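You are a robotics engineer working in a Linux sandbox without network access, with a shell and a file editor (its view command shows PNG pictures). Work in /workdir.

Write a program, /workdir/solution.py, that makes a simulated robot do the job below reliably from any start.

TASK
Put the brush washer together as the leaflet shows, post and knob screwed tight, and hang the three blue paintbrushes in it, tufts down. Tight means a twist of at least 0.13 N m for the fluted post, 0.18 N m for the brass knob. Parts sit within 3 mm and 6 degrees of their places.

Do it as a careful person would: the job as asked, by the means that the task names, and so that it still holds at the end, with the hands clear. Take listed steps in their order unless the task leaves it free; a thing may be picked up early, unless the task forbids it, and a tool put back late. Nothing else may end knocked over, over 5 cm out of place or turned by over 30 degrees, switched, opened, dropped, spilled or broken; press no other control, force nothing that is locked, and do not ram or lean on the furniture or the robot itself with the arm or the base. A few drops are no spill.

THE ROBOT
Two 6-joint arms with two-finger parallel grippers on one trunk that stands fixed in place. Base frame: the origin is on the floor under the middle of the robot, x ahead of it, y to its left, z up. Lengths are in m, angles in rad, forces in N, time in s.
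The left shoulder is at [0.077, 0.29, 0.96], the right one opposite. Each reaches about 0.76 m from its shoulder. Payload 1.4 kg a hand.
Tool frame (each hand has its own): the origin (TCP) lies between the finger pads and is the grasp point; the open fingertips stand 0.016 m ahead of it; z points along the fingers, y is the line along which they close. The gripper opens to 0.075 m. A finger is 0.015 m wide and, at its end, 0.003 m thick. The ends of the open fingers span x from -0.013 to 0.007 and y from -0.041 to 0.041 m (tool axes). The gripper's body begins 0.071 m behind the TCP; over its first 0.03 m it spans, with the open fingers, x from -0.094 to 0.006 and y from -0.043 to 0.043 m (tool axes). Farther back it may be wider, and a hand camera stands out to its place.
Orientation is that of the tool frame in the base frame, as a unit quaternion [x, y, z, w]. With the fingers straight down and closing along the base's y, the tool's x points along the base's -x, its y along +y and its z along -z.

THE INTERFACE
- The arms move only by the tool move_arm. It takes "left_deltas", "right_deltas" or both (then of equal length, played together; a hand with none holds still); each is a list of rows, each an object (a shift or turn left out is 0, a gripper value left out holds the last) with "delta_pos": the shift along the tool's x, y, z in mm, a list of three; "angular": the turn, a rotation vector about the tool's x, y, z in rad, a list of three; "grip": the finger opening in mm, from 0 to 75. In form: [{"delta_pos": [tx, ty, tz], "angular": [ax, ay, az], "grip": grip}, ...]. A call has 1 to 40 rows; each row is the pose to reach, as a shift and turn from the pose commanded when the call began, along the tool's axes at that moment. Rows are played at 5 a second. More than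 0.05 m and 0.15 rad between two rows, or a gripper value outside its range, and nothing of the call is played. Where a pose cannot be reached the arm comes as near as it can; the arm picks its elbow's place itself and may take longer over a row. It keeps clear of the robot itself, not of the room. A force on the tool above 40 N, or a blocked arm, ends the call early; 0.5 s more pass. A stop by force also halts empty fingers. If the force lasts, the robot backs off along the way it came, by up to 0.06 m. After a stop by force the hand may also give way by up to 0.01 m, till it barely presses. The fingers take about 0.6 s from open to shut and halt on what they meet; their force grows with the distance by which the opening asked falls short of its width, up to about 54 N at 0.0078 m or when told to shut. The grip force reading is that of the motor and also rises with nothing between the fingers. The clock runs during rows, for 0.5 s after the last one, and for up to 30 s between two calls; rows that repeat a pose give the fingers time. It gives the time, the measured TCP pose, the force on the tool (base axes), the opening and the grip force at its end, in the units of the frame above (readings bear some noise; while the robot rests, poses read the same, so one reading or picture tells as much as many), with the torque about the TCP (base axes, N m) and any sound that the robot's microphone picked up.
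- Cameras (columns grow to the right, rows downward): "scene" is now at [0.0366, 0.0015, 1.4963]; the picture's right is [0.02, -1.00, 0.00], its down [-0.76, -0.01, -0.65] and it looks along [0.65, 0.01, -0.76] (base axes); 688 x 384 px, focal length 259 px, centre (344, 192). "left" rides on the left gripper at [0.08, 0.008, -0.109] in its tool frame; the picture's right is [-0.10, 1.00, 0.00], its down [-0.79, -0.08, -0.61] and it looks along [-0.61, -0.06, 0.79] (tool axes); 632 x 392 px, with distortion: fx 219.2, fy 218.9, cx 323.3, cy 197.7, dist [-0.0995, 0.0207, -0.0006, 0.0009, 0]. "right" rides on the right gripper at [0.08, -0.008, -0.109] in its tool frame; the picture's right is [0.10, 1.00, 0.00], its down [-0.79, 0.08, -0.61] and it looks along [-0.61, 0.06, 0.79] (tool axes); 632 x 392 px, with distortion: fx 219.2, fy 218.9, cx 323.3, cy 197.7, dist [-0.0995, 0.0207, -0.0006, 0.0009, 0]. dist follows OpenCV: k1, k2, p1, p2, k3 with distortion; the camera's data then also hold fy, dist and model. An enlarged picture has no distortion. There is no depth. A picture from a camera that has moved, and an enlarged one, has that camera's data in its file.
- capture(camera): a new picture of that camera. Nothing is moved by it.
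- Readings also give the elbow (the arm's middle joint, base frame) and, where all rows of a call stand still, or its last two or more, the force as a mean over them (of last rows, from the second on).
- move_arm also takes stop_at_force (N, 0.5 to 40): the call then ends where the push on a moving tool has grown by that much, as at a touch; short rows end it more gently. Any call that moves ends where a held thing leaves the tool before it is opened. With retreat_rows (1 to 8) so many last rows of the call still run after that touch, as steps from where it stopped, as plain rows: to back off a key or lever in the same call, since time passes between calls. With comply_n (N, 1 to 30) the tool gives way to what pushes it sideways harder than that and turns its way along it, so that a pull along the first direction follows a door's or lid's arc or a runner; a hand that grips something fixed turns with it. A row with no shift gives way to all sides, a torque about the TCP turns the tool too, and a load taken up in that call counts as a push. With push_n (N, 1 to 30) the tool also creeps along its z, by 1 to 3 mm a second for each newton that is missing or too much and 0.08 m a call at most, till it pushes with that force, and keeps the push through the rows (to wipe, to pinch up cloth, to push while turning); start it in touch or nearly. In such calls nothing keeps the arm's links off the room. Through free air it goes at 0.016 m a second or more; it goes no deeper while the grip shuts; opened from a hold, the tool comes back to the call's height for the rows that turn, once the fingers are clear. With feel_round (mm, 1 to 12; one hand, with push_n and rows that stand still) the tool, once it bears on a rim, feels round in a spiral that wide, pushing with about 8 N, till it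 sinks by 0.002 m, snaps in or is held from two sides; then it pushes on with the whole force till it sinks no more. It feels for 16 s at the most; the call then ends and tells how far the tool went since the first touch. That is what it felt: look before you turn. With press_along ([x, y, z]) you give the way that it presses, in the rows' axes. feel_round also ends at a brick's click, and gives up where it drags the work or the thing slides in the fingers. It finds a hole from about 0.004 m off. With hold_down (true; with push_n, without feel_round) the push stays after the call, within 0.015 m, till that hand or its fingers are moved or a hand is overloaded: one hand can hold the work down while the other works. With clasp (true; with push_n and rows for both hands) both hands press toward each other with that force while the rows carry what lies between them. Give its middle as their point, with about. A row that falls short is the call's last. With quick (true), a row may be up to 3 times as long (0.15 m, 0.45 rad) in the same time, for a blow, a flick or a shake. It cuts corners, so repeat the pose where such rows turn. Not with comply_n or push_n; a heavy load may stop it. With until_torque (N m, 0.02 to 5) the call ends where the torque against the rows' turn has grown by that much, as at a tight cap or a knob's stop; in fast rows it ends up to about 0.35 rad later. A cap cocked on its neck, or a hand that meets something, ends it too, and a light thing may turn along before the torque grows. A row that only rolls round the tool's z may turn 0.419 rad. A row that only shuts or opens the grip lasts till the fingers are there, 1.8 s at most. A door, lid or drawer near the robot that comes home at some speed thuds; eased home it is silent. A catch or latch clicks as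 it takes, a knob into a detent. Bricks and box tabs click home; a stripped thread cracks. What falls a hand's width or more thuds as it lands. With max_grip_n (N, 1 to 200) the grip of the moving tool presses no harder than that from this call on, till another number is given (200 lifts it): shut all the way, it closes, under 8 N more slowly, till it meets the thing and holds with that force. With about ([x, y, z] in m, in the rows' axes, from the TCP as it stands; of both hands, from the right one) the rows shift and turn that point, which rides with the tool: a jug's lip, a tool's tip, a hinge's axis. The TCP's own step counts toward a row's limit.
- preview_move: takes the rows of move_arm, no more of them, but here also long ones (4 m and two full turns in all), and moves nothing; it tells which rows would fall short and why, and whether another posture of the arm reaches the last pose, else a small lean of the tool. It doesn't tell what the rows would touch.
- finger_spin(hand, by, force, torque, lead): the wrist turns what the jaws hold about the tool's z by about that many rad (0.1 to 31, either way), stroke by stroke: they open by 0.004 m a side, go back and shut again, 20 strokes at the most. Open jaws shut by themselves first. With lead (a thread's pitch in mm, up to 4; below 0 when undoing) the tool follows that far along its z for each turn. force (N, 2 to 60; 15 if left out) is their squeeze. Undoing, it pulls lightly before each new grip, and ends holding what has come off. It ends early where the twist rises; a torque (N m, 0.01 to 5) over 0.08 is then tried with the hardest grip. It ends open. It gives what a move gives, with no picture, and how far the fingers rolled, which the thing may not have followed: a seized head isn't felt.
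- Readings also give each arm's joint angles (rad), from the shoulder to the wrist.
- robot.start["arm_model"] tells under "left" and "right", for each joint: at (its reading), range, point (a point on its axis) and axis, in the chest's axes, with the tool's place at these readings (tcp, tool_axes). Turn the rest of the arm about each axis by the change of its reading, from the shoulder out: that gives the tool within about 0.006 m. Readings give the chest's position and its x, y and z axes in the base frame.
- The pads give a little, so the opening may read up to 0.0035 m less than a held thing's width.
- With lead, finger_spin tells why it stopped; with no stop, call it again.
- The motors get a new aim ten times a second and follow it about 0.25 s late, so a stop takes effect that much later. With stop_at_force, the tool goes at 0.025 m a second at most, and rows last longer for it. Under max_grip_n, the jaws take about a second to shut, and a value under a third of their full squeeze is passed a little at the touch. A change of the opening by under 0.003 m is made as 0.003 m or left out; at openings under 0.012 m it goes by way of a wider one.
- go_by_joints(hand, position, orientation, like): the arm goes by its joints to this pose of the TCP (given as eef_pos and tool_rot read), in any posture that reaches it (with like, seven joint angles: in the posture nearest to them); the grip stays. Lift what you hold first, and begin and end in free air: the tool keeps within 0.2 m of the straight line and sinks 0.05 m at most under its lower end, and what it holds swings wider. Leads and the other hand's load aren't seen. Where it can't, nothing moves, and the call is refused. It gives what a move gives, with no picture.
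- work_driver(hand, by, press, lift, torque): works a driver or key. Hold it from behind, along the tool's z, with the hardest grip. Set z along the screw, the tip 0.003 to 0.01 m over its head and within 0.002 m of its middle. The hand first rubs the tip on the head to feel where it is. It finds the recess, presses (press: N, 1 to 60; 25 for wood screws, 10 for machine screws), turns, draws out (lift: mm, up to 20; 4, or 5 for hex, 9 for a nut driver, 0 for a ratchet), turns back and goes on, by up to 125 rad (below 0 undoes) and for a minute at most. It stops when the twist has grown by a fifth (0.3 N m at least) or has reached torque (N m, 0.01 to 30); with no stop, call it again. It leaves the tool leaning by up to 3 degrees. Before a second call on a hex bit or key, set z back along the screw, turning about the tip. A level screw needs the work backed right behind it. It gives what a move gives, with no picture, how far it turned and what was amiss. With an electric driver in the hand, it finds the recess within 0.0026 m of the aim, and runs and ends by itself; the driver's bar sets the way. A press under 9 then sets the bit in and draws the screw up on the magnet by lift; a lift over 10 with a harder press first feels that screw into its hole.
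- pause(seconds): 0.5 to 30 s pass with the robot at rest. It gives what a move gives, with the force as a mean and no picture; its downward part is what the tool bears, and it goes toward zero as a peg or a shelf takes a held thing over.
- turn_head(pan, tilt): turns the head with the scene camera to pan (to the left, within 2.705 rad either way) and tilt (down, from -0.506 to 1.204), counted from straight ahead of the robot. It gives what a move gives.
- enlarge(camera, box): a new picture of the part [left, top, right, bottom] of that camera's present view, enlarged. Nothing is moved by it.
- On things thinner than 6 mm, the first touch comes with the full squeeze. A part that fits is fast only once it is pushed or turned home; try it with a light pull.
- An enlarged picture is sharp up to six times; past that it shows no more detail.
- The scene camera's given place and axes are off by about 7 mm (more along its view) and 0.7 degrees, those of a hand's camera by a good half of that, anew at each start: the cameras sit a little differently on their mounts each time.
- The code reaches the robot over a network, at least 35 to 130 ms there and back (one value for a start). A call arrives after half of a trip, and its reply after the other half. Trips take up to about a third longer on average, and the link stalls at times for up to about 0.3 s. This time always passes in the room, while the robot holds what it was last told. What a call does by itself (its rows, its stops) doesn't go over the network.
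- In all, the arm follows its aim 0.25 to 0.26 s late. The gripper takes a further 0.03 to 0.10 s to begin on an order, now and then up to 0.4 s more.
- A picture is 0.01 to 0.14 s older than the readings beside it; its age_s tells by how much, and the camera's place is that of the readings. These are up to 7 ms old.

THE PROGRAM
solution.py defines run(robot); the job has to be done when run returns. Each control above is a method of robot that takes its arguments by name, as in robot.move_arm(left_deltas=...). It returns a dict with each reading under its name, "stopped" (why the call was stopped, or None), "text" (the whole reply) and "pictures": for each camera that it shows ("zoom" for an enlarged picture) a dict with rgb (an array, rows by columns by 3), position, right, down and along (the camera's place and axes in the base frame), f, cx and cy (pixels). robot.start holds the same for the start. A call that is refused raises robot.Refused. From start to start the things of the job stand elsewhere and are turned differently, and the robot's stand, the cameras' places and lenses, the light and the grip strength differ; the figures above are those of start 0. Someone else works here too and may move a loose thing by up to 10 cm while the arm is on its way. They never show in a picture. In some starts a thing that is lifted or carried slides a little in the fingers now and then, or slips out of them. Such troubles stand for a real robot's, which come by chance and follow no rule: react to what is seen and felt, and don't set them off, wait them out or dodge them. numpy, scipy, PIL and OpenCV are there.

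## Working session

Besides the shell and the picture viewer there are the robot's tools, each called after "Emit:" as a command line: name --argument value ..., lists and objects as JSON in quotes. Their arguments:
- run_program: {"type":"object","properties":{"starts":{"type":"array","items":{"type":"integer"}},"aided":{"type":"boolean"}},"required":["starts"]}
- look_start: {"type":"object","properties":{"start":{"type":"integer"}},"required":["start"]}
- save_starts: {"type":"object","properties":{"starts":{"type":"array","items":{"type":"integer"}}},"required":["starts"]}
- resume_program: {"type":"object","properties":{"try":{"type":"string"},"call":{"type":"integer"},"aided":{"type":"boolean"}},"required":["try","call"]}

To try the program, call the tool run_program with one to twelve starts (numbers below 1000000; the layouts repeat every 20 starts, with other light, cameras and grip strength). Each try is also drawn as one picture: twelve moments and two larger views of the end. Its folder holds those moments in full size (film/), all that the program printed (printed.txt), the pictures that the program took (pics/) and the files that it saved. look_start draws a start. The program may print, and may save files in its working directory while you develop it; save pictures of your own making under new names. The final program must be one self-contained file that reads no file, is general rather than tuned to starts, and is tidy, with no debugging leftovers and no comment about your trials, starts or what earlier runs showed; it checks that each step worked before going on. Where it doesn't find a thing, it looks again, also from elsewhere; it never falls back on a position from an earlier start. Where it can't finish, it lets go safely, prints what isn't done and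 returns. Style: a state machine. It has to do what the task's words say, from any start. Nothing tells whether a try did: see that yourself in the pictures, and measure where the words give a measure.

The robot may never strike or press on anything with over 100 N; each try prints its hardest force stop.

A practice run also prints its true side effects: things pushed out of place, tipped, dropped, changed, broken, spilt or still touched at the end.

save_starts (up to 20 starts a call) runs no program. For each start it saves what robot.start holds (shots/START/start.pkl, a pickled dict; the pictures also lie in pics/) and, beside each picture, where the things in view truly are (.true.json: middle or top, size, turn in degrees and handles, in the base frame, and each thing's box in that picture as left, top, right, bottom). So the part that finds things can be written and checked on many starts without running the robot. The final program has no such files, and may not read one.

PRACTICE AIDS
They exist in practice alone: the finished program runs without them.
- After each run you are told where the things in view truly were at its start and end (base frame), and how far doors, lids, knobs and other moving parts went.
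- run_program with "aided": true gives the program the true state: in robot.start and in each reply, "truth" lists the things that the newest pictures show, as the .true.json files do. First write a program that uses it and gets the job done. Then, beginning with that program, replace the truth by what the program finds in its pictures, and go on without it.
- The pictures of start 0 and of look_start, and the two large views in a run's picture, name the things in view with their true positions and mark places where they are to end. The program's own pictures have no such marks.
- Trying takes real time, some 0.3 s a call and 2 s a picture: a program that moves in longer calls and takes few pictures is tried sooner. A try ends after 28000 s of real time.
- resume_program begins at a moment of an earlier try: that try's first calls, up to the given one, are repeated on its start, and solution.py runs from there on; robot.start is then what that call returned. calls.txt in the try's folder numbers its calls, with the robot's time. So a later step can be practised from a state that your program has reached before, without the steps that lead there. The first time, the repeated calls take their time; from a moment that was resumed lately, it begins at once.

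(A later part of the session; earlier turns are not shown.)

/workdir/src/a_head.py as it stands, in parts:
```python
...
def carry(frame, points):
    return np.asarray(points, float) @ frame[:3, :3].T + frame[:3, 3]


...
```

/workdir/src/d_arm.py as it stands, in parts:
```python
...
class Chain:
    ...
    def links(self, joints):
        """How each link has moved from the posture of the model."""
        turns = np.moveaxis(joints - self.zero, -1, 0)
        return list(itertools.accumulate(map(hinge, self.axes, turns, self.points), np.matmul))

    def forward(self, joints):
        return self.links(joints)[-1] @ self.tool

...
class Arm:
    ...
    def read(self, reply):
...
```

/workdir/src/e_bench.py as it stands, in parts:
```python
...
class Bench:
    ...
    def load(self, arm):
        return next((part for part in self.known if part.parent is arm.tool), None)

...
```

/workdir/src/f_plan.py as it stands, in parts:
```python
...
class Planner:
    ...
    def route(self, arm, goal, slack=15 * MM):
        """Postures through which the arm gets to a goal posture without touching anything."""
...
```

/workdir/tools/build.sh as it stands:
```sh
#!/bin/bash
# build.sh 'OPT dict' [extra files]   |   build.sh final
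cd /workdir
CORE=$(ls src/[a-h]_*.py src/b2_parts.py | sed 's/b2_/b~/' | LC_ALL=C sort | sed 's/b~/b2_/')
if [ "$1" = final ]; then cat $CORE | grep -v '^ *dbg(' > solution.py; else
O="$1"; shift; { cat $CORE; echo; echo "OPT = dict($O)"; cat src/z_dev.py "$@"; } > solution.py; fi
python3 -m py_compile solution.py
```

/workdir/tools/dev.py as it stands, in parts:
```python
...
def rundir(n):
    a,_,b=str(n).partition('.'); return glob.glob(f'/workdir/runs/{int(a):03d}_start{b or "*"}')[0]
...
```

Emit:
run_program --starts '[200,201,202,203,204,205,206,207,208,209,215,217]'

```text
start 200: the program ran to its end; ended at 1585 s after 869 calls; force stops 0; side effects: none; picture: runs/024_start200/film.png
truly, at the start (base frame, m): washer sieve middle [0.397, 0.174, 0.753], turned -80.0 degrees; brush holder disc middle [0.542, 0.194, 0.752], turned -6.0 degrees; blue paintbrush middle [0.51, -0.215, 0.758], turned -90.0 degrees; blue paintbrush middle [0.51, -0.29, 0.758], turned -90.0 degrees; blue paintbrush middle [0.51, -0.365, 0.758], turned -90.0 degrees; fluted post middle [0.44, 0.265, 0.787], turned -90.0 degrees; brass knob middle [0.489, 0.34, 0.75], turned 50.0 degrees; brush washer board middle [0.49, -0.045, 0.744], turned -90.0 degrees; washer pot middle [0.52, -0.045, 0.767], turned -90.0 degrees
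truly, at the end (base frame, m): washer sieve middle [0.519, -0.046, 0.771], turned -118.0 degrees; brush holder disc middle [0.518, -0.045, 0.853], turned -78.0 degrees; blue paintbrush middle [0.53, -0.012, 0.868], turned -117.0 degrees; blue paintbrush middle [0.542, -0.07, 0.868], turned -46.0 degrees; blue paintbrush middle [0.486, -0.051, 0.868], turned -12.0 degrees; fluted post middle [0.518, -0.046, 0.828], turned -117.0 degrees; brass knob middle [0.518, -0.046, 0.872], turned 18.0 degrees
The post is tightened with 0.36 N m.
The knob is tightened with 0.33 N m.
Setback: the brush is not where it was
The brush washer is put together and the brushes hang in it.

start 201: the program ran to its end; ended at 1400 s after 779 calls; force stops 0; side effects: none; picture: runs/024_start201/film.png
truly, at the start (base frame, m): washer sieve middle [0.365, 0.074, 0.753], turned 89.0 degrees; brush holder disc middle [0.592, 0.252, 0.752], turned 144.0 degrees; blue paintbrush middle [0.46, -0.265, 0.758], turned -90.0 degrees; blue paintbrush middle [0.46, -0.34, 0.758], turned -90.0 degrees; blue paintbrush middle [0.46, -0.415, 0.758], turned -90.0 degrees; fluted post middle [0.39, 0.215, 0.787], turned -90.0 degrees; brass knob middle [0.454, 0.228, 0.75], turned -80.0 degrees; brush washer board middle [0.44, -0.095, 0.744], turned -90.0 degrees; washer pot middle [0.47, -0.095, 0.767], turned -90.0 degrees
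truly, at the end (base frame, m): washer sieve middle [0.47, -0.096, 0.771], turned 56.0 degrees; brush holder disc middle [0.469, -0.096, 0.853], turned 39.0 degrees; blue paintbrush middle [0.436, -0.1, 0.868], turned -47.0 degrees; blue paintbrush middle [0.49, -0.123, 0.868], turned -74.0 degrees; blue paintbrush middle [0.482, -0.064, 0.868], turned -142.0 degrees; fluted post middle [0.47, -0.095, 0.828], turned -125.0 degrees; brass knob middle [0.47, -0.095, 0.872], turned -117.0 degrees
The post is tightened with 0.25 N m.
The knob is tightened with 0.36 N m.
The brush washer is put together and the brushes hang in it.

start 202: the program ran to its end; ended at 1777 s after 1011 calls; force stops 0; side effects: none; picture: runs/024_start202/film.png
truly, at the start (base frame, m): washer sieve middle [0.293, -0.088, 0.753], turned -172.0 degrees; brush holder disc middle [0.451, 0.155, 0.752], turned 150.0 degrees; blue paintbrush middle [0.41, -0.165, 0.758], turned -90.0 degrees; blue paintbrush middle [0.41, -0.24, 0.758], turned -90.0 degrees; blue paintbrush middle [0.41, -0.315, 0.758], turned -90.0 degrees; fluted post middle [0.34, 0.315, 0.787], turned -90.0 degrees; brass knob middle [0.366, 0.375, 0.75], turned -175.0 degrees; washer pot middle [0.42, 0.005, 0.767], turned -90.0 degrees; brush washer board middle [0.39, 0.005, 0.744], turned -90.0 degrees
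truly, at the end (base frame, m): washer sieve middle [0.447, 0.042, 0.771], turned 177.0 degrees; brush holder disc middle [0.447, 0.041, 0.853], turned 152.0 degrees; blue paintbrush middle [0.412, 0.042, 0.868], turned -70.0 degrees; blue paintbrush middle [0.464, 0.07, 0.868], turned -139.0 degrees; blue paintbrush middle [0.465, 0.013, 0.868], turned -58.0 degrees; fluted post middle [0.446, 0.042, 0.828], turned -146.0 degrees; brass knob middle [0.446, 0.042, 0.872], turned 137.0 degrees
Setback: the post is not where it was
The post is tightened with 0.35 N m.
Setback: the left arm stopped in row 9 (left hand): the held thing left the tool; the commanded pose is now the measured one
The knob is tightened with 0.34 N m.
Setback: the pot is not where it was
Setback: the pot is not where it was
The brush washer is put together and the brushes hang in it.

start 203: the program ran to its end; ended at 1431 s after 760 calls; force stops 0; side effects: none; picture: runs/024_start203/film.png
truly, at the start (base frame, m): washer sieve middle [0.336, 0.276, 0.753], turned 74.0 degrees; brush holder disc middle [0.539, 0.225, 0.752], turned 60.0 degrees; blue paintbrush middle [0.459, -0.115, 0.758], turned -90.0 degrees; blue paintbrush middle [0.459, -0.19, 0.758], turned -90.0 degrees; blue paintbrush middle [0.459, -0.265, 0.758], turned -90.0 degrees; fluted post middle [0.39, 0.365, 0.787], turned -90.0 degrees; brass knob middle [0.435, 0.31, 0.75], turned 125.0 degrees; washer pot middle [0.47, 0.055, 0.767], turned -90.0 degrees; brush washer board middle [0.44, 0.055, 0.744], turned -90.0 degrees
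truly, at the end (base frame, m): washer sieve middle [0.472, 0.055, 0.771], turned 36.0 degrees; brush holder disc middle [0.471, 0.055, 0.853], turned 52.0 degrees; blue paintbrush middle [0.44, 0.044, 0.868], turned -96.0 degrees; blue paintbrush middle [0.476, 0.089, 0.868], turned -115.0 degrees; blue paintbrush middle [0.498, 0.036, 0.868], turned -54.0 degrees; fluted post middle [0.471, 0.055, 0.828], turned -114.0 degrees; brass knob middle [0.471, 0.055, 0.872], turned 99.0 degrees
The post is tightened with 0.33 N m.
Setback: the disc is not where it was
The knob is tightened with 0.34 N m.
The brush washer is put together and the brushes hang in it.

start 204: the program ran to its end; ended at 1330 s after 697 calls; force stops 0; side effects: none; picture: runs/024_start204/film.png
truly, at the start (base frame, m): washer sieve middle [0.31, 0.147, 0.753], turned -144.0 degrees; brush holder disc middle [0.445, 0.205, 0.752], turned 168.0 degrees; blue paintbrush middle [0.36, -0.165, 0.758], turned -90.0 degrees; blue paintbrush middle [0.36, -0.24, 0.758], turned -90.0 degrees; blue paintbrush middle [0.36, -0.315, 0.758], turned -90.0 degrees; fluted post middle [0.29, 0.315, 0.787], turned -90.0 degrees; brass knob middle [0.215, 0.343, 0.75], turned 67.0 degrees; washer pot middle [0.37, 0.005, 0.767], turned -90.0 degrees; brush washer board middle [0.34, 0.005, 0.744], turned -90.0 degrees; brush washer leaflet middle [0.656, 0.078, 0.863], turned -88.0 degrees
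truly, at the end (base frame, m): washer sieve middle [0.372, 0.009, 0.771], turned 169.0 degrees; brush holder disc middle [0.372, 0.009, 0.853], turned 55.0 degrees; blue paintbrush middle [0.375, 0.044, 0.868], turned -110.0 degrees; blue paintbrush middle [0.401, -0.009, 0.868], turned -51.0 degrees; blue paintbrush middle [0.342, -0.004, 0.868], turned -60.0 degrees; fluted post middle [0.371, 0.009, 0.828], turned 176.0 degrees; brass knob middle [0.371, 0.009, 0.872], turned 11.0 degrees
The post is tightened with 0.33 N m.
The knob is tightened with 0.34 N m.
The brush washer is put together and the brushes hang in it.

start 205: the program ran to its end; ended at 1328 s after 732 calls; force stops 0; side effects: none; picture: runs/024_start205/film.png
truly, at the start (base frame, m): washer sieve middle [0.231, -0.018, 0.753], turned -171.0 degrees; brush holder disc middle [0.485, 0.274, 0.752], turned 169.0 degrees; blue paintbrush middle [0.359, -0.215, 0.758], turned -90.0 degrees; blue paintbrush middle [0.359, -0.29, 0.758], turned -90.0 degrees; blue paintbrush middle [0.359, -0.365, 0.758], turned -90.0 degrees; fluted post middle [0.29, 0.265, 0.787], turned -90.0 degrees; brass knob middle [0.29, 0.363, 0.75], turned 159.0 degrees; washer pot middle [0.37, -0.045, 0.767], turned -90.0 degrees; brush washer board middle [0.34, -0.045, 0.744], turned -90.0 degrees
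truly, at the end (base frame, m): washer sieve middle [0.374, -0.045, 0.771], turned -139.0 degrees; brush holder disc middle [0.373, -0.046, 0.853], turned 55.0 degrees; blue paintbrush middle [0.343, -0.06, 0.868], turned -28.0 degrees; blue paintbrush middle [0.402, -0.064, 0.868], turned -55.0 degrees; blue paintbrush middle [0.378, -0.011, 0.868], turned -116.0 degrees; fluted post middle [0.373, -0.045, 0.828], turned -85.0 degrees; brass knob middle [0.373, -0.045, 0.872], turned 64.0 degrees
The post is tightened with 0.29 N m.
The knob is tightened with 0.34 N m.
The brush washer is put together and the brushes hang in it.

start 206: the program ran to its end; ended at 1348 s after 742 calls; force stops 0; side effects: none; picture: runs/024_start206/film.png
truly, at the start (base frame, m): washer sieve middle [0.257, 0.21, 0.753], turned -7.0 degrees; brush holder disc middle [0.419, 0.275, 0.752], turned -179.0 degrees; blue paintbrush middle [0.36, -0.115, 0.758], turned -90.0 degrees; blue paintbrush middle [0.36, -0.19, 0.758], turned -90.0 degrees; blue paintbrush middle [0.36, -0.265, 0.758], turned -90.0 degrees; fluted post middle [0.29, 0.365, 0.787], turned -90.0 degrees; brass knob middle [0.389, 0.465, 0.75], turned 140.0 degrees; washer pot middle [0.37, 0.055, 0.767], turned -90.0 degrees; brush washer board middle [0.34, 0.055, 0.744], turned -90.0 degrees; brush washer leaflet middle [0.645, 0.103, 0.863], turned -89.0 degrees
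truly, at the end (base frame, m): washer sieve middle [0.368, 0.057, 0.771], turned -29.0 degrees; brush holder disc middle [0.368, 0.057, 0.853], turned -178.0 degrees; blue paintbrush middle [0.399, 0.042, 0.868], turned -45.0 degrees; blue paintbrush middle [0.339, 0.04, 0.868], turned -56.0 degrees; blue paintbrush middle [0.368, 0.091, 0.868], turned -95.0 degrees; fluted post middle [0.368, 0.057, 0.828], turned -174.0 degrees; brass knob middle [0.368, 0.057, 0.872], turned 103.0 degrees
Setback: the post is not where it was
The post is tightened with 0.30 N m.
Setback: the left arm stopped in row 9 (left hand): the held thing left the tool; the commanded pose is now the measured one
The knob is tightened with 0.33 N m.
The brush washer is put together and the brushes hang in it.

start 207: the program ran to its end; ended at 1303 s after 736 calls; force stops 0; side effects: none; picture: runs/024_start207/film.png
truly, at the start (base frame, m): washer sieve middle [0.253, 0.295, 0.753], turned -56.0 degrees; brush holder disc middle [0.429, 0.302, 0.752], turned 45.0 degrees; blue paintbrush middle [0.36, -0.065, 0.758], turned -90.0 degrees; blue paintbrush middle [0.36, -0.14, 0.758], turned -90.0 degrees; blue paintbrush middle [0.36, -0.215, 0.758], turned -90.0 degrees; fluted post middle [0.29, 0.415, 0.787], turned -90.0 degrees; brass knob middle [0.389, 0.45, 0.75], turned -144.0 degrees; washer pot middle [0.37, 0.105, 0.767], turned -90.0 degrees; brush washer board middle [0.34, 0.105, 0.744], turned -90.0 degrees; brush washer leaflet middle [0.634, 0.198, 0.863], turned -88.0 degrees
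truly, at the end (base frame, m): washer sieve middle [0.368, 0.104, 0.771], turned -30.0 degrees; brush holder disc middle [0.368, 0.105, 0.853], turned -54.0 degrees; blue paintbrush middle [0.341, 0.086, 0.868], turned -47.0 degrees; blue paintbrush middle [0.4, 0.092, 0.868], turned -42.0 degrees; blue paintbrush middle [0.366, 0.14, 0.868], turned -102.0 degrees; fluted post middle [0.368, 0.105, 0.828], turned -171.0 degrees; brass knob middle [0.368, 0.105, 0.872], turned -162.0 degrees; washer pot middle [0.368, 0.105, 0.767], turned -93.0 degrees; brush washer board middle [0.34, 0.105, 0.744], turned -90.0 degrees
The post is tightened with 0.38 N m.
Setback: the knob is not where it was
The knob is tightened with 0.36 N m.
The brush washer is put together and the brushes hang in it.

start 208: the program ran to its end; ended at 616 s after 328 calls; force stops 0; side effects: none; picture: runs/024_start208/film.png
truly, at the start (base frame, m): washer sieve middle [0.248, 0.112, 0.753], turned 95.0 degrees; brush holder disc middle [0.458, 0.077, 0.752], turned -22.0 degrees; blue paintbrush middle [0.359, -0.265, 0.758], turned -90.0 degrees; blue paintbrush middle [0.359, -0.34, 0.758], turned -90.0 degrees; blue paintbrush middle [0.359, -0.415, 0.758], turned -90.0 degrees; fluted post middle [0.29, 0.215, 0.787], turned -90.0 degrees; brass knob middle [0.47, 0.284, 0.75], turned -34.0 degrees; washer pot middle [0.37, -0.095, 0.767], turned -90.0 degrees; brush washer board middle [0.34, -0.095, 0.744], turned -90.0 degrees; brush washer leaflet middle [0.649, -0.136, 0.863], turned -92.0 degrees
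truly, at the end (base frame, m): washer sieve middle [0.372, -0.095, 0.771], turned 52.0 degrees; brush holder disc middle [0.401, 0.023, 0.752], turned -35.0 degrees; blue paintbrush middle [0.36, -0.264, 0.758], turned -90.0 degrees; blue paintbrush middle [0.36, -0.339, 0.758], turned -90.0 degrees; blue paintbrush middle [0.36, -0.414, 0.758], turned -90.0 degrees; fluted post middle [0.372, -0.094, 0.828], turned -71.0 degrees; brass knob middle [0.47, 0.284, 0.75], turned -34.0 degrees; washer pot middle [0.372, -0.094, 0.767], turned -93.0 degrees; brush washer board middle [0.34, -0.095, 0.744], turned -90.0 degrees; brush washer leaflet middle [0.649, -0.136, 0.863], turned -92.0 degrees
The post is tightened with 0.37 N m.
Setback: the disc is not where it was
Setback: the right arm fell short
Setback: the right arm fell short
Setback: the right arm fell short
Setback: the right arm fell short
Setback: the right arm fell short
Setback: the right arm fell short
Setback: the right arm fell short
Setback: the right arm fell short
Setback: the right arm fell short
Setback: the right arm fell short
Setback: the right arm fell short
Setback: the right arm fell short
Setback: the right arm fell short
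Not done: disc, knob, brush, brush, brush

start 209: the program ran to its end; ended at 1375 s after 728 calls; force stops 0; side effects: none; picture: runs/024_start209/film.png
truly, at the start (base frame, m): washer sieve middle [0.341, 0.172, 0.753], turned 99.0 degrees; brush holder disc middle [0.515, 0.305, 0.752], turned -90.0 degrees; blue paintbrush middle [0.46, -0.065, 0.758], turned -90.0 degrees; blue paintbrush middle [0.46, -0.14, 0.758], turned -90.0 degrees; blue paintbrush middle [0.46, -0.215, 0.758], turned -90.0 degrees; fluted post middle [0.39, 0.415, 0.787], turned -90.0 degrees; brass knob middle [0.307, 0.395, 0.75], turned 126.0 degrees; washer pot middle [0.47, 0.105, 0.767], turned -90.0 degrees; brush washer board middle [0.44, 0.105, 0.744], turned -90.0 degrees; brush washer leaflet middle [0.756, 0.123, 0.863], turned -89.0 degrees
truly, at the end (base frame, m): washer sieve middle [0.473, 0.104, 0.771], turned 85.0 degrees; brush holder disc middle [0.472, 0.103, 0.853], turned -179.0 degrees; blue paintbrush middle [0.444, 0.087, 0.868], turned -101.0 degrees; blue paintbrush middle [0.503, 0.088, 0.868], turned -50.0 degrees; blue paintbrush middle [0.473, 0.138, 0.868], turned -101.0 degrees; fluted post middle [0.472, 0.104, 0.828], turned -108.0 degrees; brass knob middle [0.472, 0.104, 0.872], turned 68.0 degrees
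The post is tightened with 0.34 N m.
The knob is tightened with 0.34 N m.
The brush washer is put together and the brushes hang in it.

start 215: the program ran to its end; ended at 1558 s after 870 calls; force stops 0; side effects: none; picture: runs/024_start215/film.png
truly, at the start (base frame, m): washer sieve middle [0.477, 0.071, 0.753], turned -88.0 degrees; brush holder disc middle [0.603, 0.081, 0.752], turned -152.0 degrees; blue paintbrush middle [0.509, -0.265, 0.758], turned -90.0 degrees; blue paintbrush middle [0.509, -0.34, 0.758], turned -90.0 degrees; blue paintbrush middle [0.509, -0.415, 0.758], turned -90.0 degrees; fluted post middle [0.44, 0.215, 0.787], turned -90.0 degrees; brass knob middle [0.555, 0.175, 0.75], turned 60.0 degrees; brush washer board middle [0.49, -0.095, 0.744], turned -90.0 degrees; washer pot middle [0.52, -0.095, 0.767], turned -90.0 degrees
truly, at the end (base frame, m): washer sieve middle [0.519, -0.094, 0.771], turned -62.0 degrees; brush holder disc middle [0.52, -0.094, 0.853], turned 159.0 degrees; blue paintbrush middle [0.531, -0.063, 0.868], turned -173.0 degrees; blue paintbrush middle [0.541, -0.119, 0.868], turned -115.0 degrees; blue paintbrush middle [0.486, -0.099, 0.868], turned -108.0 degrees; fluted post middle [0.519, -0.093, 0.828], turned -106.0 degrees; brass knob middle [0.519, -0.093, 0.872], turned 109.0 degrees
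The post is tightened with 0.32 N m.
Setback: the left arm stopped in row 14 (left hand): the held thing left the tool; the commanded pose is now the measured one
Setback: the right arm stopped in row 7 (right hand): the held thing left the tool; the commanded pose is now the measured one
The knob is tightened with 0.33 N m.
The brush washer is put together and the brushes hang in it.

start 217: the program ran to its end; ended at 1459 s after 782 calls; force stops 0; side effects: none; picture: runs/024_start217/film.png
truly, at the start (base frame, m): washer sieve middle [0.252, 0.175, 0.753], turned 71.0 degrees; brush holder disc middle [0.488, 0.269, 0.752], turned 9.0 degrees; blue paintbrush middle [0.359, -0.215, 0.758], turned -90.0 degrees; blue paintbrush middle [0.359, -0.29, 0.758], turned -90.0 degrees; blue paintbrush middle [0.359, -0.365, 0.758], turned -90.0 degrees; fluted post middle [0.29, 0.265, 0.787], turned -90.0 degrees; brass knob middle [0.348, 0.225, 0.75], turned 120.0 degrees; washer pot middle [0.37, -0.045, 0.767], turned -90.0 degrees; brush washer board middle [0.34, -0.045, 0.744], turned -90.0 degrees; brush washer leaflet middle [0.681, -0.058, 0.863], turned -100.0 degrees
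truly, at the end (base frame, m): washer sieve middle [0.37, -0.044, 0.771], turned 37.0 degrees; brush holder disc middle [0.369, -0.044, 0.853], turned -63.0 degrees; blue paintbrush middle [0.34, -0.058, 0.868], turned -35.0 degrees; blue paintbrush middle [0.399, -0.062, 0.868], turned -44.0 degrees; blue paintbrush middle [0.373, -0.009, 0.868], turned -105.0 degrees; fluted post middle [0.369, -0.043, 0.828], turned -84.0 degrees; brass knob middle [0.369, -0.043, 0.872], turned 99.0 degrees
The post is tightened with 0.34 N m.
Setback: the left arm stopped in row 6 (left hand): the held thing left the tool; the commanded pose is now the measured one
Setback: the right arm fell short
Setback: the left arm stopped in row 8 (left hand): the held thing left the tool; the commanded pose is now the measured one
The knob is tightened with 0.33 N m.
Setback: the right arm has no clear way
The brush washer is put together and the brushes hang in it.
```

```bash
cd /workdir && ls runs/024_start208 && sed -n '195,235p' runs/024_start208/calls.txt | cut -c1-330; tail -12 runs/024_start208/calls.txt | cut -c1-330
```

```text
calls.txt
film
film.png
pics
printed.txt
solution.py
195 412.0 s move_arm
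196 413.0 s move_arm
197 413.1 s capture
198 414.7 s move_arm
199 415.6 s move_arm
200 416.9 s move_arm
201 417.8 s move_arm
202 419.0 s move_arm
203 420.4 s move_arm
204 422.2 s move_arm
205 433.1 s move_arm
206 434.1 s move_arm
207 435.2 s move_arm
208 443.9 s move_arm
209 444.8 s move_arm
210 444.9 s capture
211 446.3 s move_arm
212 447.5 s move_arm
213 453.9 s move_arm
214 454.9 s move_arm
215 455.8 s move_arm
216 456.8 s move_arm
217 457.8 s move_arm
218 458.8 s move_arm
219 459.8 s move_arm
220 460.7 s move_arm
221 461.7 s move_arm
222 462.7 s move_arm
223 463.7 s move_arm
224 464.7 s move_arm
225 465.6 s move_arm
226 466.6 s move_arm
227 467.6 s move_arm
228 468.6 s move_arm
229 469.6 s move_arm
230 470.5 s move_arm
231 471.5 s move_arm
232 472.5 s move_arm
233 473.4 s move_arm
234 474.4 s move_arm
235 475.4 s move_arm
317 598.0 s move_arm
318 601.6 s move_arm
319 601.6 s capture
320 605.3 s move_arm
321 606.5 s move_arm
322 607.7 s move_arm
323 608.8 s move_arm
324 610.0 s move_arm
325 611.4 s move_arm
326 612.6 s move_arm
327 614.8 s move_arm
328 615.8 s move_arm
```

View /workdir/runs/024_start208/film.png

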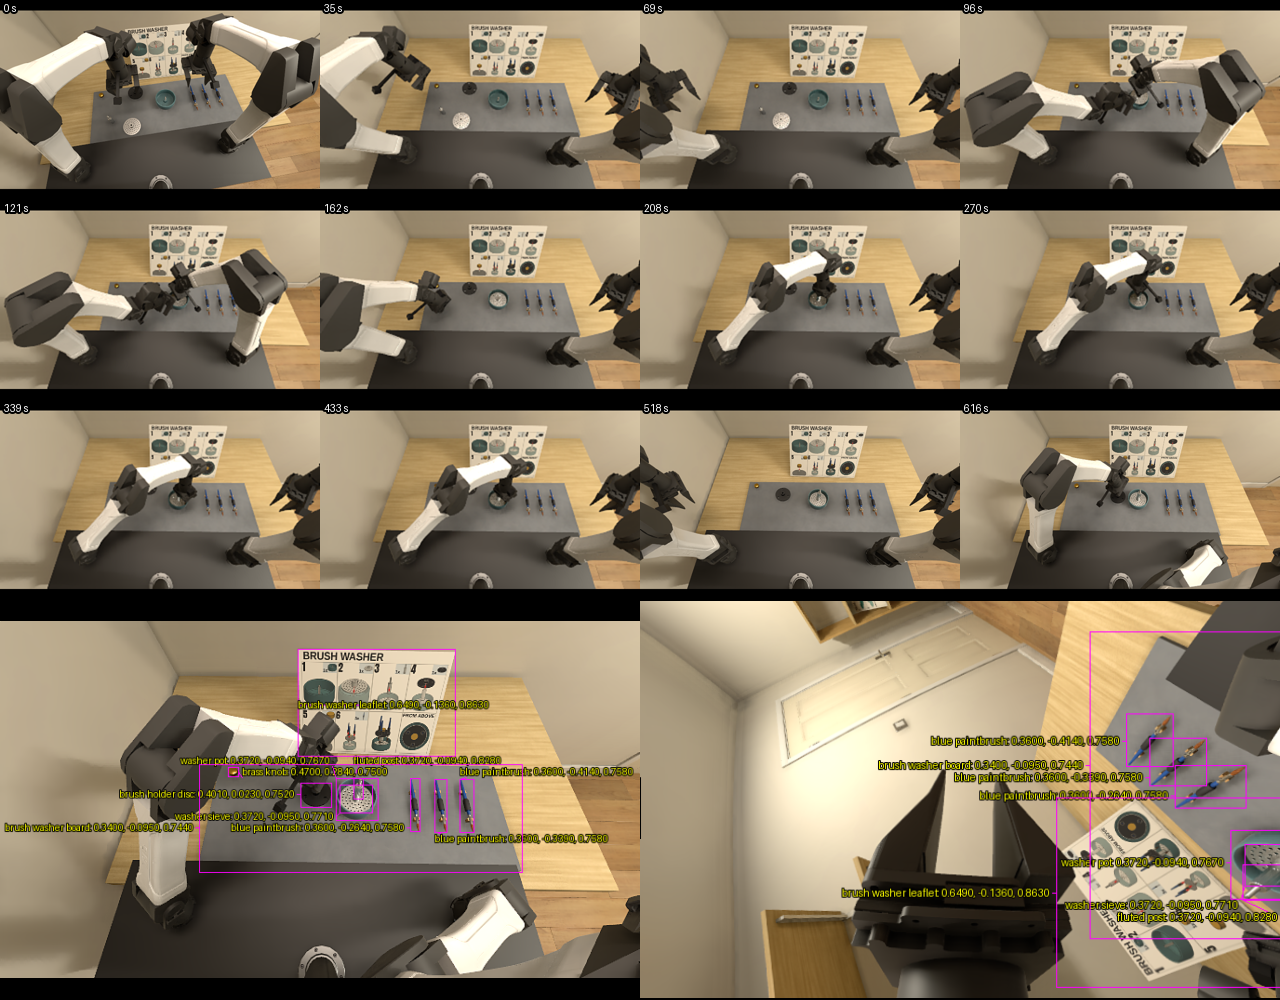

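```bash
cd /workdir && cp solution.py old/final_v1.py && tools/build.sh "" && sed -n '262,328p' runs/024_start208/calls.txt | awk '{printf "%s:%s:%s ", $1,$2,$4}'; ls runs/024_start208/pics | tail -12
```

```text
262:518.1:enlarge 263:518.2:enlarge 264:518.2:enlarge 265:518.3:enlarge 266:525.5:move_arm 267:525.5:capture 268:525.8:enlarge 269:532.4:move_arm 270:534.6:move_arm 271:539.2:move_arm 272:539.3:capture 273:539.5:enlarge 274:541.7:move_arm 275:541.7:capture 276:543.6:move_arm 277:544.8:move_arm 278:545.7:move_arm 279:547.5:move_arm 280:549.3:move_arm 281:549.4:capture 282:549.6:enlarge 283:554.8:move_arm 284:561.4:move_arm 285:562.4:move_arm 286:563.4:move_arm 287:568.0:move_arm 288:569.0:move_arm 289:570.0:move_arm 290:571.0:move_arm 291:572.0:move_arm 292:573.0:move_arm 293:574.0:move_arm 294:575.0:move_arm 295:576.0:move_arm 296:577.0:move_arm 297:578.0:move_arm 298:579.0:move_arm 299:580.0:move_arm 300:581.0:move_arm 301:582.0:move_arm 302:583.0:move_arm 303:584.0:move_arm 304:585.0:move_arm 305:586.0:move_arm 306:587.0:move_arm 307:588.0:move_arm 308:589.0:move_arm 309:590.0:move_arm 310:591.0:move_arm 311:592.0:move_arm 312:593.0:move_arm 313:594.0:move_arm 314:595.0:move_arm 315:596.0:move_arm 316:597.1:move_arm 317:598.0:move_arm 318:601.6:move_arm 319:601.6:capture 320:605.3:move_arm 321:606.5:move_arm 322:607.7:move_arm 323:608.8:move_arm 324:610.0:move_arm 325:611.4:move_arm 326:612.6:move_arm 327:614.8:move_arm 328:615.8:move_arm 309_left.json
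309_left.png
310_zoom.json
310_zoom.png
312_left.json
312_left.png
319_left.json
319_left.png
320_zoom.json
320_zoom.png
358_left.json
358_left.png
```

Emit:
run_program --starts '[208,202,217]' --aided true

```text
start 208: the program ran to its end; ended at 640 s after 348 calls; force stops 0; side effects: none; picture: runs/025_start208/film.png
truly, at the start (base frame, m): washer sieve middle [0.248, 0.112, 0.753], turned 95.0 degrees; brush holder disc middle [0.458, 0.077, 0.752], turned -22.0 degrees; blue paintbrush middle [0.359, -0.265, 0.758], turned -90.0 degrees; blue paintbrush middle [0.359, -0.34, 0.758], turned -90.0 degrees; blue paintbrush middle [0.359, -0.415, 0.758], turned -90.0 degrees; fluted post middle [0.29, 0.215, 0.787], turned -90.0 degrees; brass knob middle [0.47, 0.284, 0.75], turned -34.0 degrees; washer pot middle [0.37, -0.095, 0.767], turned -90.0 degrees; brush washer board middle [0.34, -0.095, 0.744], turned -90.0 degrees; brush washer leaflet middle [0.649, -0.136, 0.863], turned -92.0 degrees
truly, at the end (base frame, m): washer sieve middle [0.372, -0.096, 0.771], turned 54.0 degrees; brush holder disc middle [0.372, -0.096, 0.853], turned -57.0 degrees; blue paintbrush middle [0.36, -0.265, 0.758], turned -90.0 degrees; blue paintbrush middle [0.36, -0.34, 0.758], turned -90.0 degrees; blue paintbrush middle [0.36, -0.415, 0.758], turned -90.0 degrees; fluted post middle [0.372, -0.095, 0.828], turned -68.0 degrees; brass knob middle [0.47, 0.284, 0.75], turned -34.0 degrees; washer pot middle [0.372, -0.095, 0.767], turned -91.0 degrees; brush washer board middle [0.34, -0.095, 0.744], turned -90.0 degrees; brush washer leaflet middle [0.649, -0.136, 0.863], turned -92.0 degrees
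The post is tightened with 0.33 N m.
Setback: the right arm fell short
Setback: the right arm fell short
Setback: the right arm fell short
Setback: the right arm fell short
Setback: the right arm fell short
Setback: the right arm fell short
Setback: the right arm fell short
Setback: the right arm fell short
Setback: the right arm fell short
Setback: the right arm fell short
Setback: the right arm fell short
Setback: the right arm fell short
Setback: the right arm fell short
Setback: the right arm fell short
Not done: knob, brush, brush, brush

start 202: the program ran to its end; ended at 1310 s after 723 calls; force stops 0; side effects: none; picture: runs/025_start202/film.png
truly, at the start (base frame, m): washer sieve middle [0.293, -0.088, 0.753], turned -172.0 degrees; brush holder disc middle [0.451, 0.155, 0.752], turned 150.0 degrees; blue paintbrush middle [0.41, -0.165, 0.758], turned -90.0 degrees; blue paintbrush middle [0.41, -0.24, 0.758], turned -90.0 degrees; blue paintbrush middle [0.41, -0.315, 0.758], turned -90.0 degrees; fluted post middle [0.34, 0.315, 0.787], turned -90.0 degrees; brass knob middle [0.366, 0.375, 0.75], turned -175.0 degrees; washer pot middle [0.42, 0.005, 0.767], turned -90.0 degrees; brush washer board middle [0.39, 0.005, 0.744], turned -90.0 degrees
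truly, at the end (base frame, m): washer sieve middle [0.423, 0.007, 0.771], turned -179.0 degrees; brush holder disc middle [0.423, 0.007, 0.853], turned 54.0 degrees; blue paintbrush middle [0.393, -0.006, 0.868], turned -85.0 degrees; blue paintbrush middle [0.45, -0.013, 0.868], turned -27.0 degrees; blue paintbrush middle [0.428, 0.041, 0.868], turned -115.0 degrees; fluted post middle [0.423, 0.007, 0.828], turned -125.0 degrees; brass knob middle [0.423, 0.007, 0.872], turned 150.0 degrees
The post is tightened with 0.33 N m.
The knob is tightened with 0.34 N m.
The brush washer is put together and the brushes hang in it.

start 217: the program ran to its end; ended at 1348 s after 691 calls; force stops 0; side effects: none; picture: runs/025_start217/film.png
truly, at the start (base frame, m): washer sieve middle [0.252, 0.175, 0.753], turned 71.0 degrees; brush holder disc middle [0.488, 0.269, 0.752], turned 9.0 degrees; blue paintbrush middle [0.359, -0.215, 0.758], turned -90.0 degrees; blue paintbrush middle [0.359, -0.29, 0.758], turned -90.0 degrees; blue paintbrush middle [0.359, -0.365, 0.758], turned -90.0 degrees; fluted post middle [0.29, 0.265, 0.787], turned -90.0 degrees; brass knob middle [0.348, 0.225, 0.75], turned 120.0 degrees; washer pot middle [0.37, -0.045, 0.767], turned -90.0 degrees; brush washer board middle [0.34, -0.045, 0.744], turned -90.0 degrees; brush washer leaflet middle [0.681, -0.058, 0.863], turned -100.0 degrees
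truly, at the end (base frame, m): washer sieve middle [0.369, -0.042, 0.771], turned 37.0 degrees; brush holder disc middle [0.369, -0.043, 0.853], turned -68.0 degrees; blue paintbrush middle [0.339, -0.055, 0.868], turned -34.0 degrees; blue paintbrush middle [0.374, -0.009, 0.868], turned -82.0 degrees; blue paintbrush middle [0.397, -0.062, 0.868], turned -65.0 degrees; fluted post middle [0.369, -0.042, 0.828], turned -85.0 degrees; brass knob middle [0.369, -0.042, 0.872], turned 74.0 degrees
The post is tightened with 0.34 N m.
The knob is tightened with 0.35 N m.
The brush washer is put together and the brushes hang in it.
```

```bash
cd /workdir && grep -v '   fit' runs/025_start208/dbg.txt | grep -m4 -B8 -A3 'TROUBLE' | cut -c1-420 | head -50; cat > /tmp/r2.py <<'EOF'
exec(open('/workdir/tools/dev.py').read())
d=rundir('25.208'); log=pickle.load(open(d+'/log.pkl','rb'))
job=load(sorted(glob.glob(d+'/st/*_recover.pkl'))[0]); arm=job.bench.arms[1]
last=None
for i,(n,kw,r) in enumerate(log):
    if isinstance(r,dict) and 'right_deltas' in kw:
        arm.read(r); print(i,len(kw['right_deltas']),np.array(r['right_joint angles']),arm.joints,np.array(r['right_eef_pos']),np.array(r['right_elbow']))
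EOF
python3 /tmp/r2.py | head -30
```

```text
[284 555s] held 0.023 [ 1.   0.  -0.8 -0.7  4.  -1.9] 0.943
[284 555s] lowered [ 0.63 -0.39  0.1 ] 0.618
[284 555s] STATE release disc
[287 562s] STATE verify disc
[291 562s] seated disc [ 0.52 -0.46 -0.  ] 0.057 [(0.372, -0.095, 0.767, -91.0, 0)] [(0.372, -0.096, 0.853, -57.0, 0)]
[291 562s] STATE choose disc
[291 562s] STATE plan knob
[292 570s] EXTRA move_arm {'right hand out of reach, approached as far as the arm can': "row 28 (row 28: the arm can't take that pose from this posture; short by 0.006 m and 0.017 rad)"}
[292 570s] TROUBLE plan the right arm fell short
[292 570s] STATE recover knob
[295 573s] STATE search knob
[296 577s] EXTRA move_arm {'right hand out of reach, approached as far as the arm can': 'row 16 (row 16: joint 4 at its end (1 is at the shoulder); short by 0.004 m and 0.07 rad)'}
[296 577s] TROUBLE search the right arm fell short
[296 577s] STATE recover knob
[299 580s] STATE search knob
[300 583s] EXTRA move_arm {'right hand out of reach, approached as far as the arm can': 'row 8 (row 8: joint 4 at its end (1 is at the shoulder); short by 0.004 m and 0.052 rad)'}
[300 583s] TROUBLE search the right arm fell short
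[300 583s] STATE recover knob
[303 586s] STATE search knob
[304 588s] EXTRA move_arm {'right hand out of reach, approached as far as the arm can': 'row 7 (row 7: joint 4 at its end (1 is at the shoulder); short by 0.004 m and 0.052 rad)'}
[304 588s] TROUBLE search the right arm fell short
[304 588s] STATE recover knob
[307 591s] STATE search knob
[308 593s] EXTRA move_arm {'right hand out of reach, approached as far as the arm can': 'row 7 (row 7: joint 4 at its end (1 is at the shoulder); short by 0.005 m and 0.07 rad)'}
1 12 [-0.68 -0.04  0.    1.78  1.4   1.57  0.03] [-0.67 -0.04  1.78  1.4   1.58  0.03] [ 0.23 -0.44  1.  ] [ 0.07 -0.3   1.22]
21 19 [ 0.    0.01  0.    1.91  1.02  1.41 -0.67] [ 0.    0.01  1.91  1.02  1.41 -0.67] [ 0.35 -0.3   0.95] [ 0.08 -0.3   1.22]
25 13 [ 0.24  0.09  0.    1.85  1.11  1.14 -1.33] [ 0.23  0.09  1.85  1.11  1.14 -1.33] [ 0.35 -0.2   0.95] [ 0.1  -0.29  1.22]
27 23 [0.43 0.29 0.   1.59 1.19 1.61 0.56] [0.42 0.3  1.6  1.19 1.61 0.56] [ 0.35 -0.15  0.95] [ 0.15 -0.26  1.21]
29 15 [-0.67 -0.04  0.    1.78  1.39  1.57  0.02] [-0.67 -0.04  1.78  1.39  1.57  0.03] [ 0.23 -0.44  1.  ] [ 0.07 -0.31  1.22]
30 2 [-0.67 -0.04  0.    1.79  1.39  1.57  0.03] [-0.67 -0.04  1.79  1.39  1.57  0.03] [ 0.23 -0.43  1.  ] [ 0.07 -0.31  1.22]
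31 30 [ 1.14  0.69  0.    1.62  0.49  1.52 -0.1 ] [ 1.14  0.69  1.62  0.49  1.53 -0.1 ] [0.24 0.11 0.8 ] [ 0.14 -0.13  1.16]
34 6 [ 1.13  0.74  0.    1.64  0.4   1.52 -0.1 ] [ 1.13  0.74  1.64  0.4   1.52 -0.1 ] [0.25 0.11 0.78] [ 0.14 -0.12  1.15]
36 5 [ 1.13  0.75  0.    1.65  0.38  1.52 -0.11] [ 1.13  0.75  1.65  0.38  1.52 -0.11] [0.25 0.11 0.77] [ 0.15 -0.12  1.15]
37 3 [ 1.13  0.76  0.    1.66  0.38  1.51 -0.11] [ 1.13  0.76  1.65  0.38  1.51 -0.11] [0.25 0.11 0.77] [ 0.15 -0.12  1.15]
38 2 [ 1.13  0.76  0.    1.66  0.37  1.51 -0.11] [ 1.13  0.76  1.66  0.37  1.51 -0.11] [0.25 0.11 0.77] [ 0.15 -0.12  1.15]
39 6 [ 1.13  0.72  0.    1.64  0.45  1.51 -0.11] [ 1.13  0.72  1.64  0.45  1.51 -0.11] [0.25 0.11 0.78] [ 0.14 -0.12  1.16]
42 14 [ 0.58  0.36  0.    1.99  0.46  1.55 -0.03] [ 0.58  0.37  1.99  0.46  1.55 -0.03] [ 0.37 -0.1   0.83] [ 0.16 -0.24  1.21]
48 3 [ 0.58  0.36  0.    2.    0.44  1.55 -0.03] [ 0.58  0.37  2.    0.44  1.55 -0.03] [ 0.37 -0.1   0.83] [ 0.16 -0.24  1.21]
49 9 [ 0.57  0.39  0.    2.02  0.38  1.54 -0.03] [ 0.57  0.4   2.02  0.38  1.54 -0.03] [ 0.37 -0.1   0.82] [ 0.16 -0.23  1.2 ]
54 2 [ 0.57  0.4   0.    2.02  0.38  1.54 -0.03] [ 0.57  0.4   2.02  0.38  1.54 -0.03] [ 0.37 -0.1   0.82] [ 0.16 -0.23  1.2 ]
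55 2 [ 0.57  0.4   0.    2.02  0.37  1.54 -0.03] [ 0.57  0.4   2.02  0.38  1.55 -0.03] [ 0.37 -0.1   0.82] [ 0.16 -0.23  1.2 ]
56 2 [ 0.57  0.4   0.    2.02  0.37  1.54 -0.03] [ 0.57  0.4   2.02  0.37  1.54 -0.03] [ 0.37 -0.1   0.82] [ 0.16 -0.23  1.2 ]
57 2 [ 0.57  0.4   0.    2.03  0.37  1.54 -0.03] [ 0.57  0.4   2.03  0.37  1.54 -0.03] [ 0.37 -0.1   0.82] [ 0.16 -0.23  1.2 ]
58 2 [ 0.57  0.4   0.    2.03  0.36  1.54 -0.03] [ 0.57  0.4   2.03  0.36  1.54 -0.03] [ 0.37 -0.1   0.82] [ 0.16 -0.23  1.2 ]
59 2 [ 0.57  0.41  0.    2.03  0.36  1.54 -0.03] [ 0.57  0.41  2.03  0.36  1.54 -0.03] [ 0.37 -0.1   0.81] [ 0.16 -0.23  1.2 ]
60 2 [ 0.58  0.41  0.    2.04  0.35  1.54 -0.03] [ 0.58  0.41  2.04  0.35  1.54 -0.03] [ 0.37 -0.1   0.81] [ 0.16 -0.23  1.2 ]
61 4 [ 0.57  0.43  0.    2.04  0.34  1.54 -0.03] [ 0.58  0.43  2.04  0.34  1.54 -0.03] [ 0.37 -0.1   0.81] [ 0.17 -0.23  1.2 ]
62 3 [ 0.57  0.43  0.    2.04  0.33  1.54 -0.03] [ 0.57  0.43  2.04  0.33  1.54 -0.03] [ 0.37 -0.1   0.8 ] [ 0.17 -0.23  1.2 ]
63 4 [ 0.58  0.44  0.    2.05  0.31  1.54 -0.03] [ 0.57  0.44  2.05  0.31  1.54 -0.03] [ 0.37 -0.1   0.8 ] [ 0.17 -0.23  1.2 ]
64 3 [ 0.57  0.45  0.    2.05  0.29  1.54 -0.03] [ 0.58  0.45  2.05  0.3   1.55 -0.03] [ 0.37 -0.1   0.8 ] [ 0.17 -0.23  1.2 ]
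65 4 [ 0.57  0.46  0.    2.05  0.28  1.54 -0.03] [ 0.58  0.46  2.05  0.28  1.54 -0.03] [ 0.37 -0.1   0.79] [ 0.18 -0.22  1.2 ]
66 4 [ 0.58  0.47  0.    2.07  0.26  1.54 -0.03] [ 0.58  0.47  2.07  0.26  1.54 -0.03] [ 0.37 -0.1   0.79] [ 0.18 -0.22  1.2 ]
67 4 [ 0.58  0.48  0.    2.07  0.25  1.54 -0.03] [ 0.58  0.48  2.07  0.24  1.54 -0.03] [ 0.37 -0.1   0.78] [ 0.18 -0.22  1.19]
68 3 [ 0.57  0.49  0.    2.07  0.23  1.54 -0.03] [ 0.57  0.49  2.07  0.23  1.54 -0.03] [ 0.37 -0.1   0.78] [ 0.18 -0.22  1.19]
```

```bash
cd /workdir && python3 /tmp/r2.py | awk '$1>230' | head -14; cat > /tmp/r3.py <<'EOF'
exec(open('/workdir/tools/dev.py').read())
d=rundir('25.208'); log=pickle.load(open(d+'/log.pkl','rb'))
job=load(d+'/st/0291_plan.pkl'); arm=job.bench.arms[1]; p=job.planner; c=arm.chain
print('points',c.points*1000,'\naxes',c.axes,'\nwrist',c.wrist*1000,'zero',c.zero)
way=p.route(arm,arm.parked); print(arm.joints,way)
post=np.concatenate([np.linspace(a, b, 8) for a, b in zip([arm.joints, *way], way)])
for q in post:
    L=c.links(q); w=carry(L[3],c.wrist)-c.points[0]; out=np.array([np.cos(q[0]),np.sin(q[0]),0])
    print(q, 'wrist radial',round(w@out*1000), c.forward(q)[:3,3])
EOF
python3 /tmp/r3.py
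```

```text
248 40 [ 0.93 -0.56  0.    2.5   0.23  1.54  0.06] [ 0.93 -0.56  2.5   0.23  1.55  0.06] [ 0.24 -0.05  0.98] [-0.01 -0.4   1.18]
249 6 [ 0.93 -0.54  0.    2.68  0.03  1.54  0.07] [ 0.93 -0.54  2.68  0.03  1.55  0.07] [ 0.23 -0.06  0.93] [-0.01 -0.39  1.19]
255 40 [-0.67 -0.06  0.    1.8   1.39  1.56  0.02] [-0.67 -0.06  1.8   1.39  1.56  0.02] [ 0.23 -0.43  1.  ] [ 0.06 -0.3   1.22]
257 27 [ 0.94 -0.54  0.    2.68  0.04  1.54  0.07] [ 0.94 -0.54  2.68  0.04  1.54  0.07] [ 0.23 -0.06  0.93] [-0.01 -0.39  1.19]
292 40 [ 0.21 -0.7   0.    1.24  1.38  2.29  0.14] [-2.9  -0.39  1.29  3.45  0.83  3.3 ] [ 0.18 -0.38  1.29] [-0.09 -0.33  1.16]
296 40 [ 0.43 -0.8   0.    1.3   1.54  2.16 -0.27] [-2.72 -0.36  1.37  3.23  0.98  2.87] [ 0.16 -0.37  1.26] [-0.09 -0.37  1.14]
300 40 [ 0.4  -0.84  0.    1.36  1.53  2.07 -0.43] [-2.74 -0.37  1.43  3.18  1.07  2.71] [ 0.15 -0.36  1.25] [-0.1  -0.37  1.14]
304 40 [ 0.39 -0.88  0.    1.39  1.53  2.   -0.54] [-2.76 -0.37  1.46  3.15  1.14  2.6 ] [ 0.15 -0.36  1.24] [-0.11 -0.37  1.13]
308 40 [ 0.37 -0.9   0.    1.42  1.53  1.94 -0.63] [-2.77 -0.38  1.5   3.11  1.2   2.52] [ 0.15 -0.36  1.23] [-0.11 -0.37  1.12]
312 40 [ 0.36 -0.94  0.    1.46  1.53  1.89 -0.72] [-2.78 -0.39  1.54  3.07  1.25  2.42] [ 0.15 -0.35  1.22] [-0.12 -0.37  1.12]
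316 40 [ 0.35 -0.96  0.    1.49  1.53  1.85 -0.8 ] [-2.79 -0.39  1.57  3.04  1.29  2.35] [ 0.14 -0.35  1.22] [-0.12 -0.37  1.11]
320 40 [ 0.37 -0.97  0.    1.51  1.53  1.84 -0.83] [-2.78 -0.4   1.59  3.02  1.31  2.31] [ 0.14 -0.35  1.22] [-0.12 -0.37  1.11]
324 40 [ 0.36 -0.99  0.    1.53  1.53  1.8  -0.9 ] [-2.79 -0.4   1.61  3.    1.35  2.24] [ 0.14 -0.34  1.21] [-0.13 -0.37  1.1 ]
328 40 [ 0.37 -1.    0.    1.55  1.53  1.79 -0.93] [-2.77 -0.41  1.63  2.98  1.35  2.21] [ 0.14 -0.34  1.21] [-0.13 -0.37  1.1 ]
points [[  59.9 -300.1  919.2]
 [  79.3 -295.4  960.1]
 [ 123.9 -284.6 1220.1]
 [ 368.7 -225.3 1207.1]
 [ 407.1 -216.1 1133.1]
 [ 368.6 -225.2 1097.8]] 
axes [[ 0.    0.    1.  ]
 [-0.24  0.97  0.  ]
 [-0.24  0.97  0.  ]
 [-0.24  0.97  0.  ]
 [-0.97 -0.24  0.  ]
 [-0.    0.   -1.  ]] 
wrist [ 368.66 -225.35 1133.12] zero [0.24 0.17 1.69 1.28 1.57 0.24]
[ 0.94 -0.54  2.68  0.04  1.54  0.07] [array([ 0.92, -0.54,  2.05,  0.67,  1.53,  0.07]), array([-0.11, -0.85,  1.13,  1.28,  1.95, -0.02]), array([-0.68, -0.04,  1.79,  1.4 ,  1.57,  0.02])]
[ 0.94 -0.54  2.68  0.04  1.54  0.07] wrist radial 184 [ 0.23 -0.06  0.93]
[ 0.93 -0.54  2.59  0.13  1.54  0.07] wrist radial 191 [ 0.23 -0.05  0.95]
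[ 0.93 -0.54  2.5   0.22  1.54  0.07] wrist radial 195 [ 0.24 -0.05  0.98]
[ 0.93 -0.54  2.41  0.31  1.54  0.07] wrist radial 197 [ 0.24 -0.05  1.  ]
[ 0.93 -0.54  2.32  0.4   1.54  0.07] wrist radial 197 [ 0.24 -0.05  1.02]
[ 0.93 -0.54  2.23  0.49  1.53  0.07] wrist radial 195 [ 0.24 -0.05  1.04]
[ 0.93 -0.54  2.14  0.58  1.53  0.07] wrist radial 191 [ 0.23 -0.05  1.07]
[ 0.92 -0.54  2.05  0.67  1.53  0.07] wrist radial 185 [ 0.23 -0.06  1.09]
[ 0.92 -0.54  2.05  0.67  1.53  0.07] wrist radial 185 [ 0.23 -0.06  1.09]
[ 0.78 -0.59  1.92  0.76  1.59  0.05] wrist radial 162 [ 0.26 -0.1   1.14]
[ 0.63 -0.63  1.79  0.85  1.65  0.04] wrist radial 131 [ 0.28 -0.15  1.19]
[ 0.48 -0.67  1.65  0.93  1.71  0.03] wrist radial 95 [ 0.28 -0.21  1.23]
[ 0.33 -0.72  1.52  1.02  1.77  0.02] wrist radial 53 [ 0.26 -0.26  1.27]
[ 0.19 -0.76  1.39  1.11  1.83  0.01] wrist radial 6 [ 0.22 -0.31  1.3 ]
[ 0.04 -0.81  1.26  1.19  1.89 -0.01] wrist radial -43 [ 0.17 -0.35  1.33]
[-0.11 -0.85  1.13  1.28  1.95 -0.02] wrist radial -94 [ 0.11 -0.37  1.34]
[-0.11 -0.85  1.13  1.28  1.95 -0.02] wrist radial -94 [ 0.11 -0.37  1.34]
[-0.19 -0.73  1.22  1.3   1.89 -0.01] wrist radial -22 [ 0.17 -0.38  1.31]
[-0.27 -0.62  1.32  1.31  1.84 -0.01] wrist radial 45 [ 0.21 -0.39  1.26]
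[-0.35 -0.5   1.41  1.33  1.79 -0.  ] wrist radial 107 [ 0.24 -0.4   1.21]
[-0.43 -0.39  1.5   1.35  1.73  0.01] wrist radial 161 [ 0.26 -0.42  1.15]
[-0.51 -0.27  1.6   1.36  1.68  0.01] wrist radial 205 [ 0.26 -0.43  1.1 ]
[-0.59 -0.16  1.69  1.38  1.62  0.02] wrist radial 238 [ 0.25 -0.44  1.05]
[-0.68 -0.04  1.79  1.4   1.57  0.02] wrist radial 261 [ 0.23 -0.43  1.  ]
```

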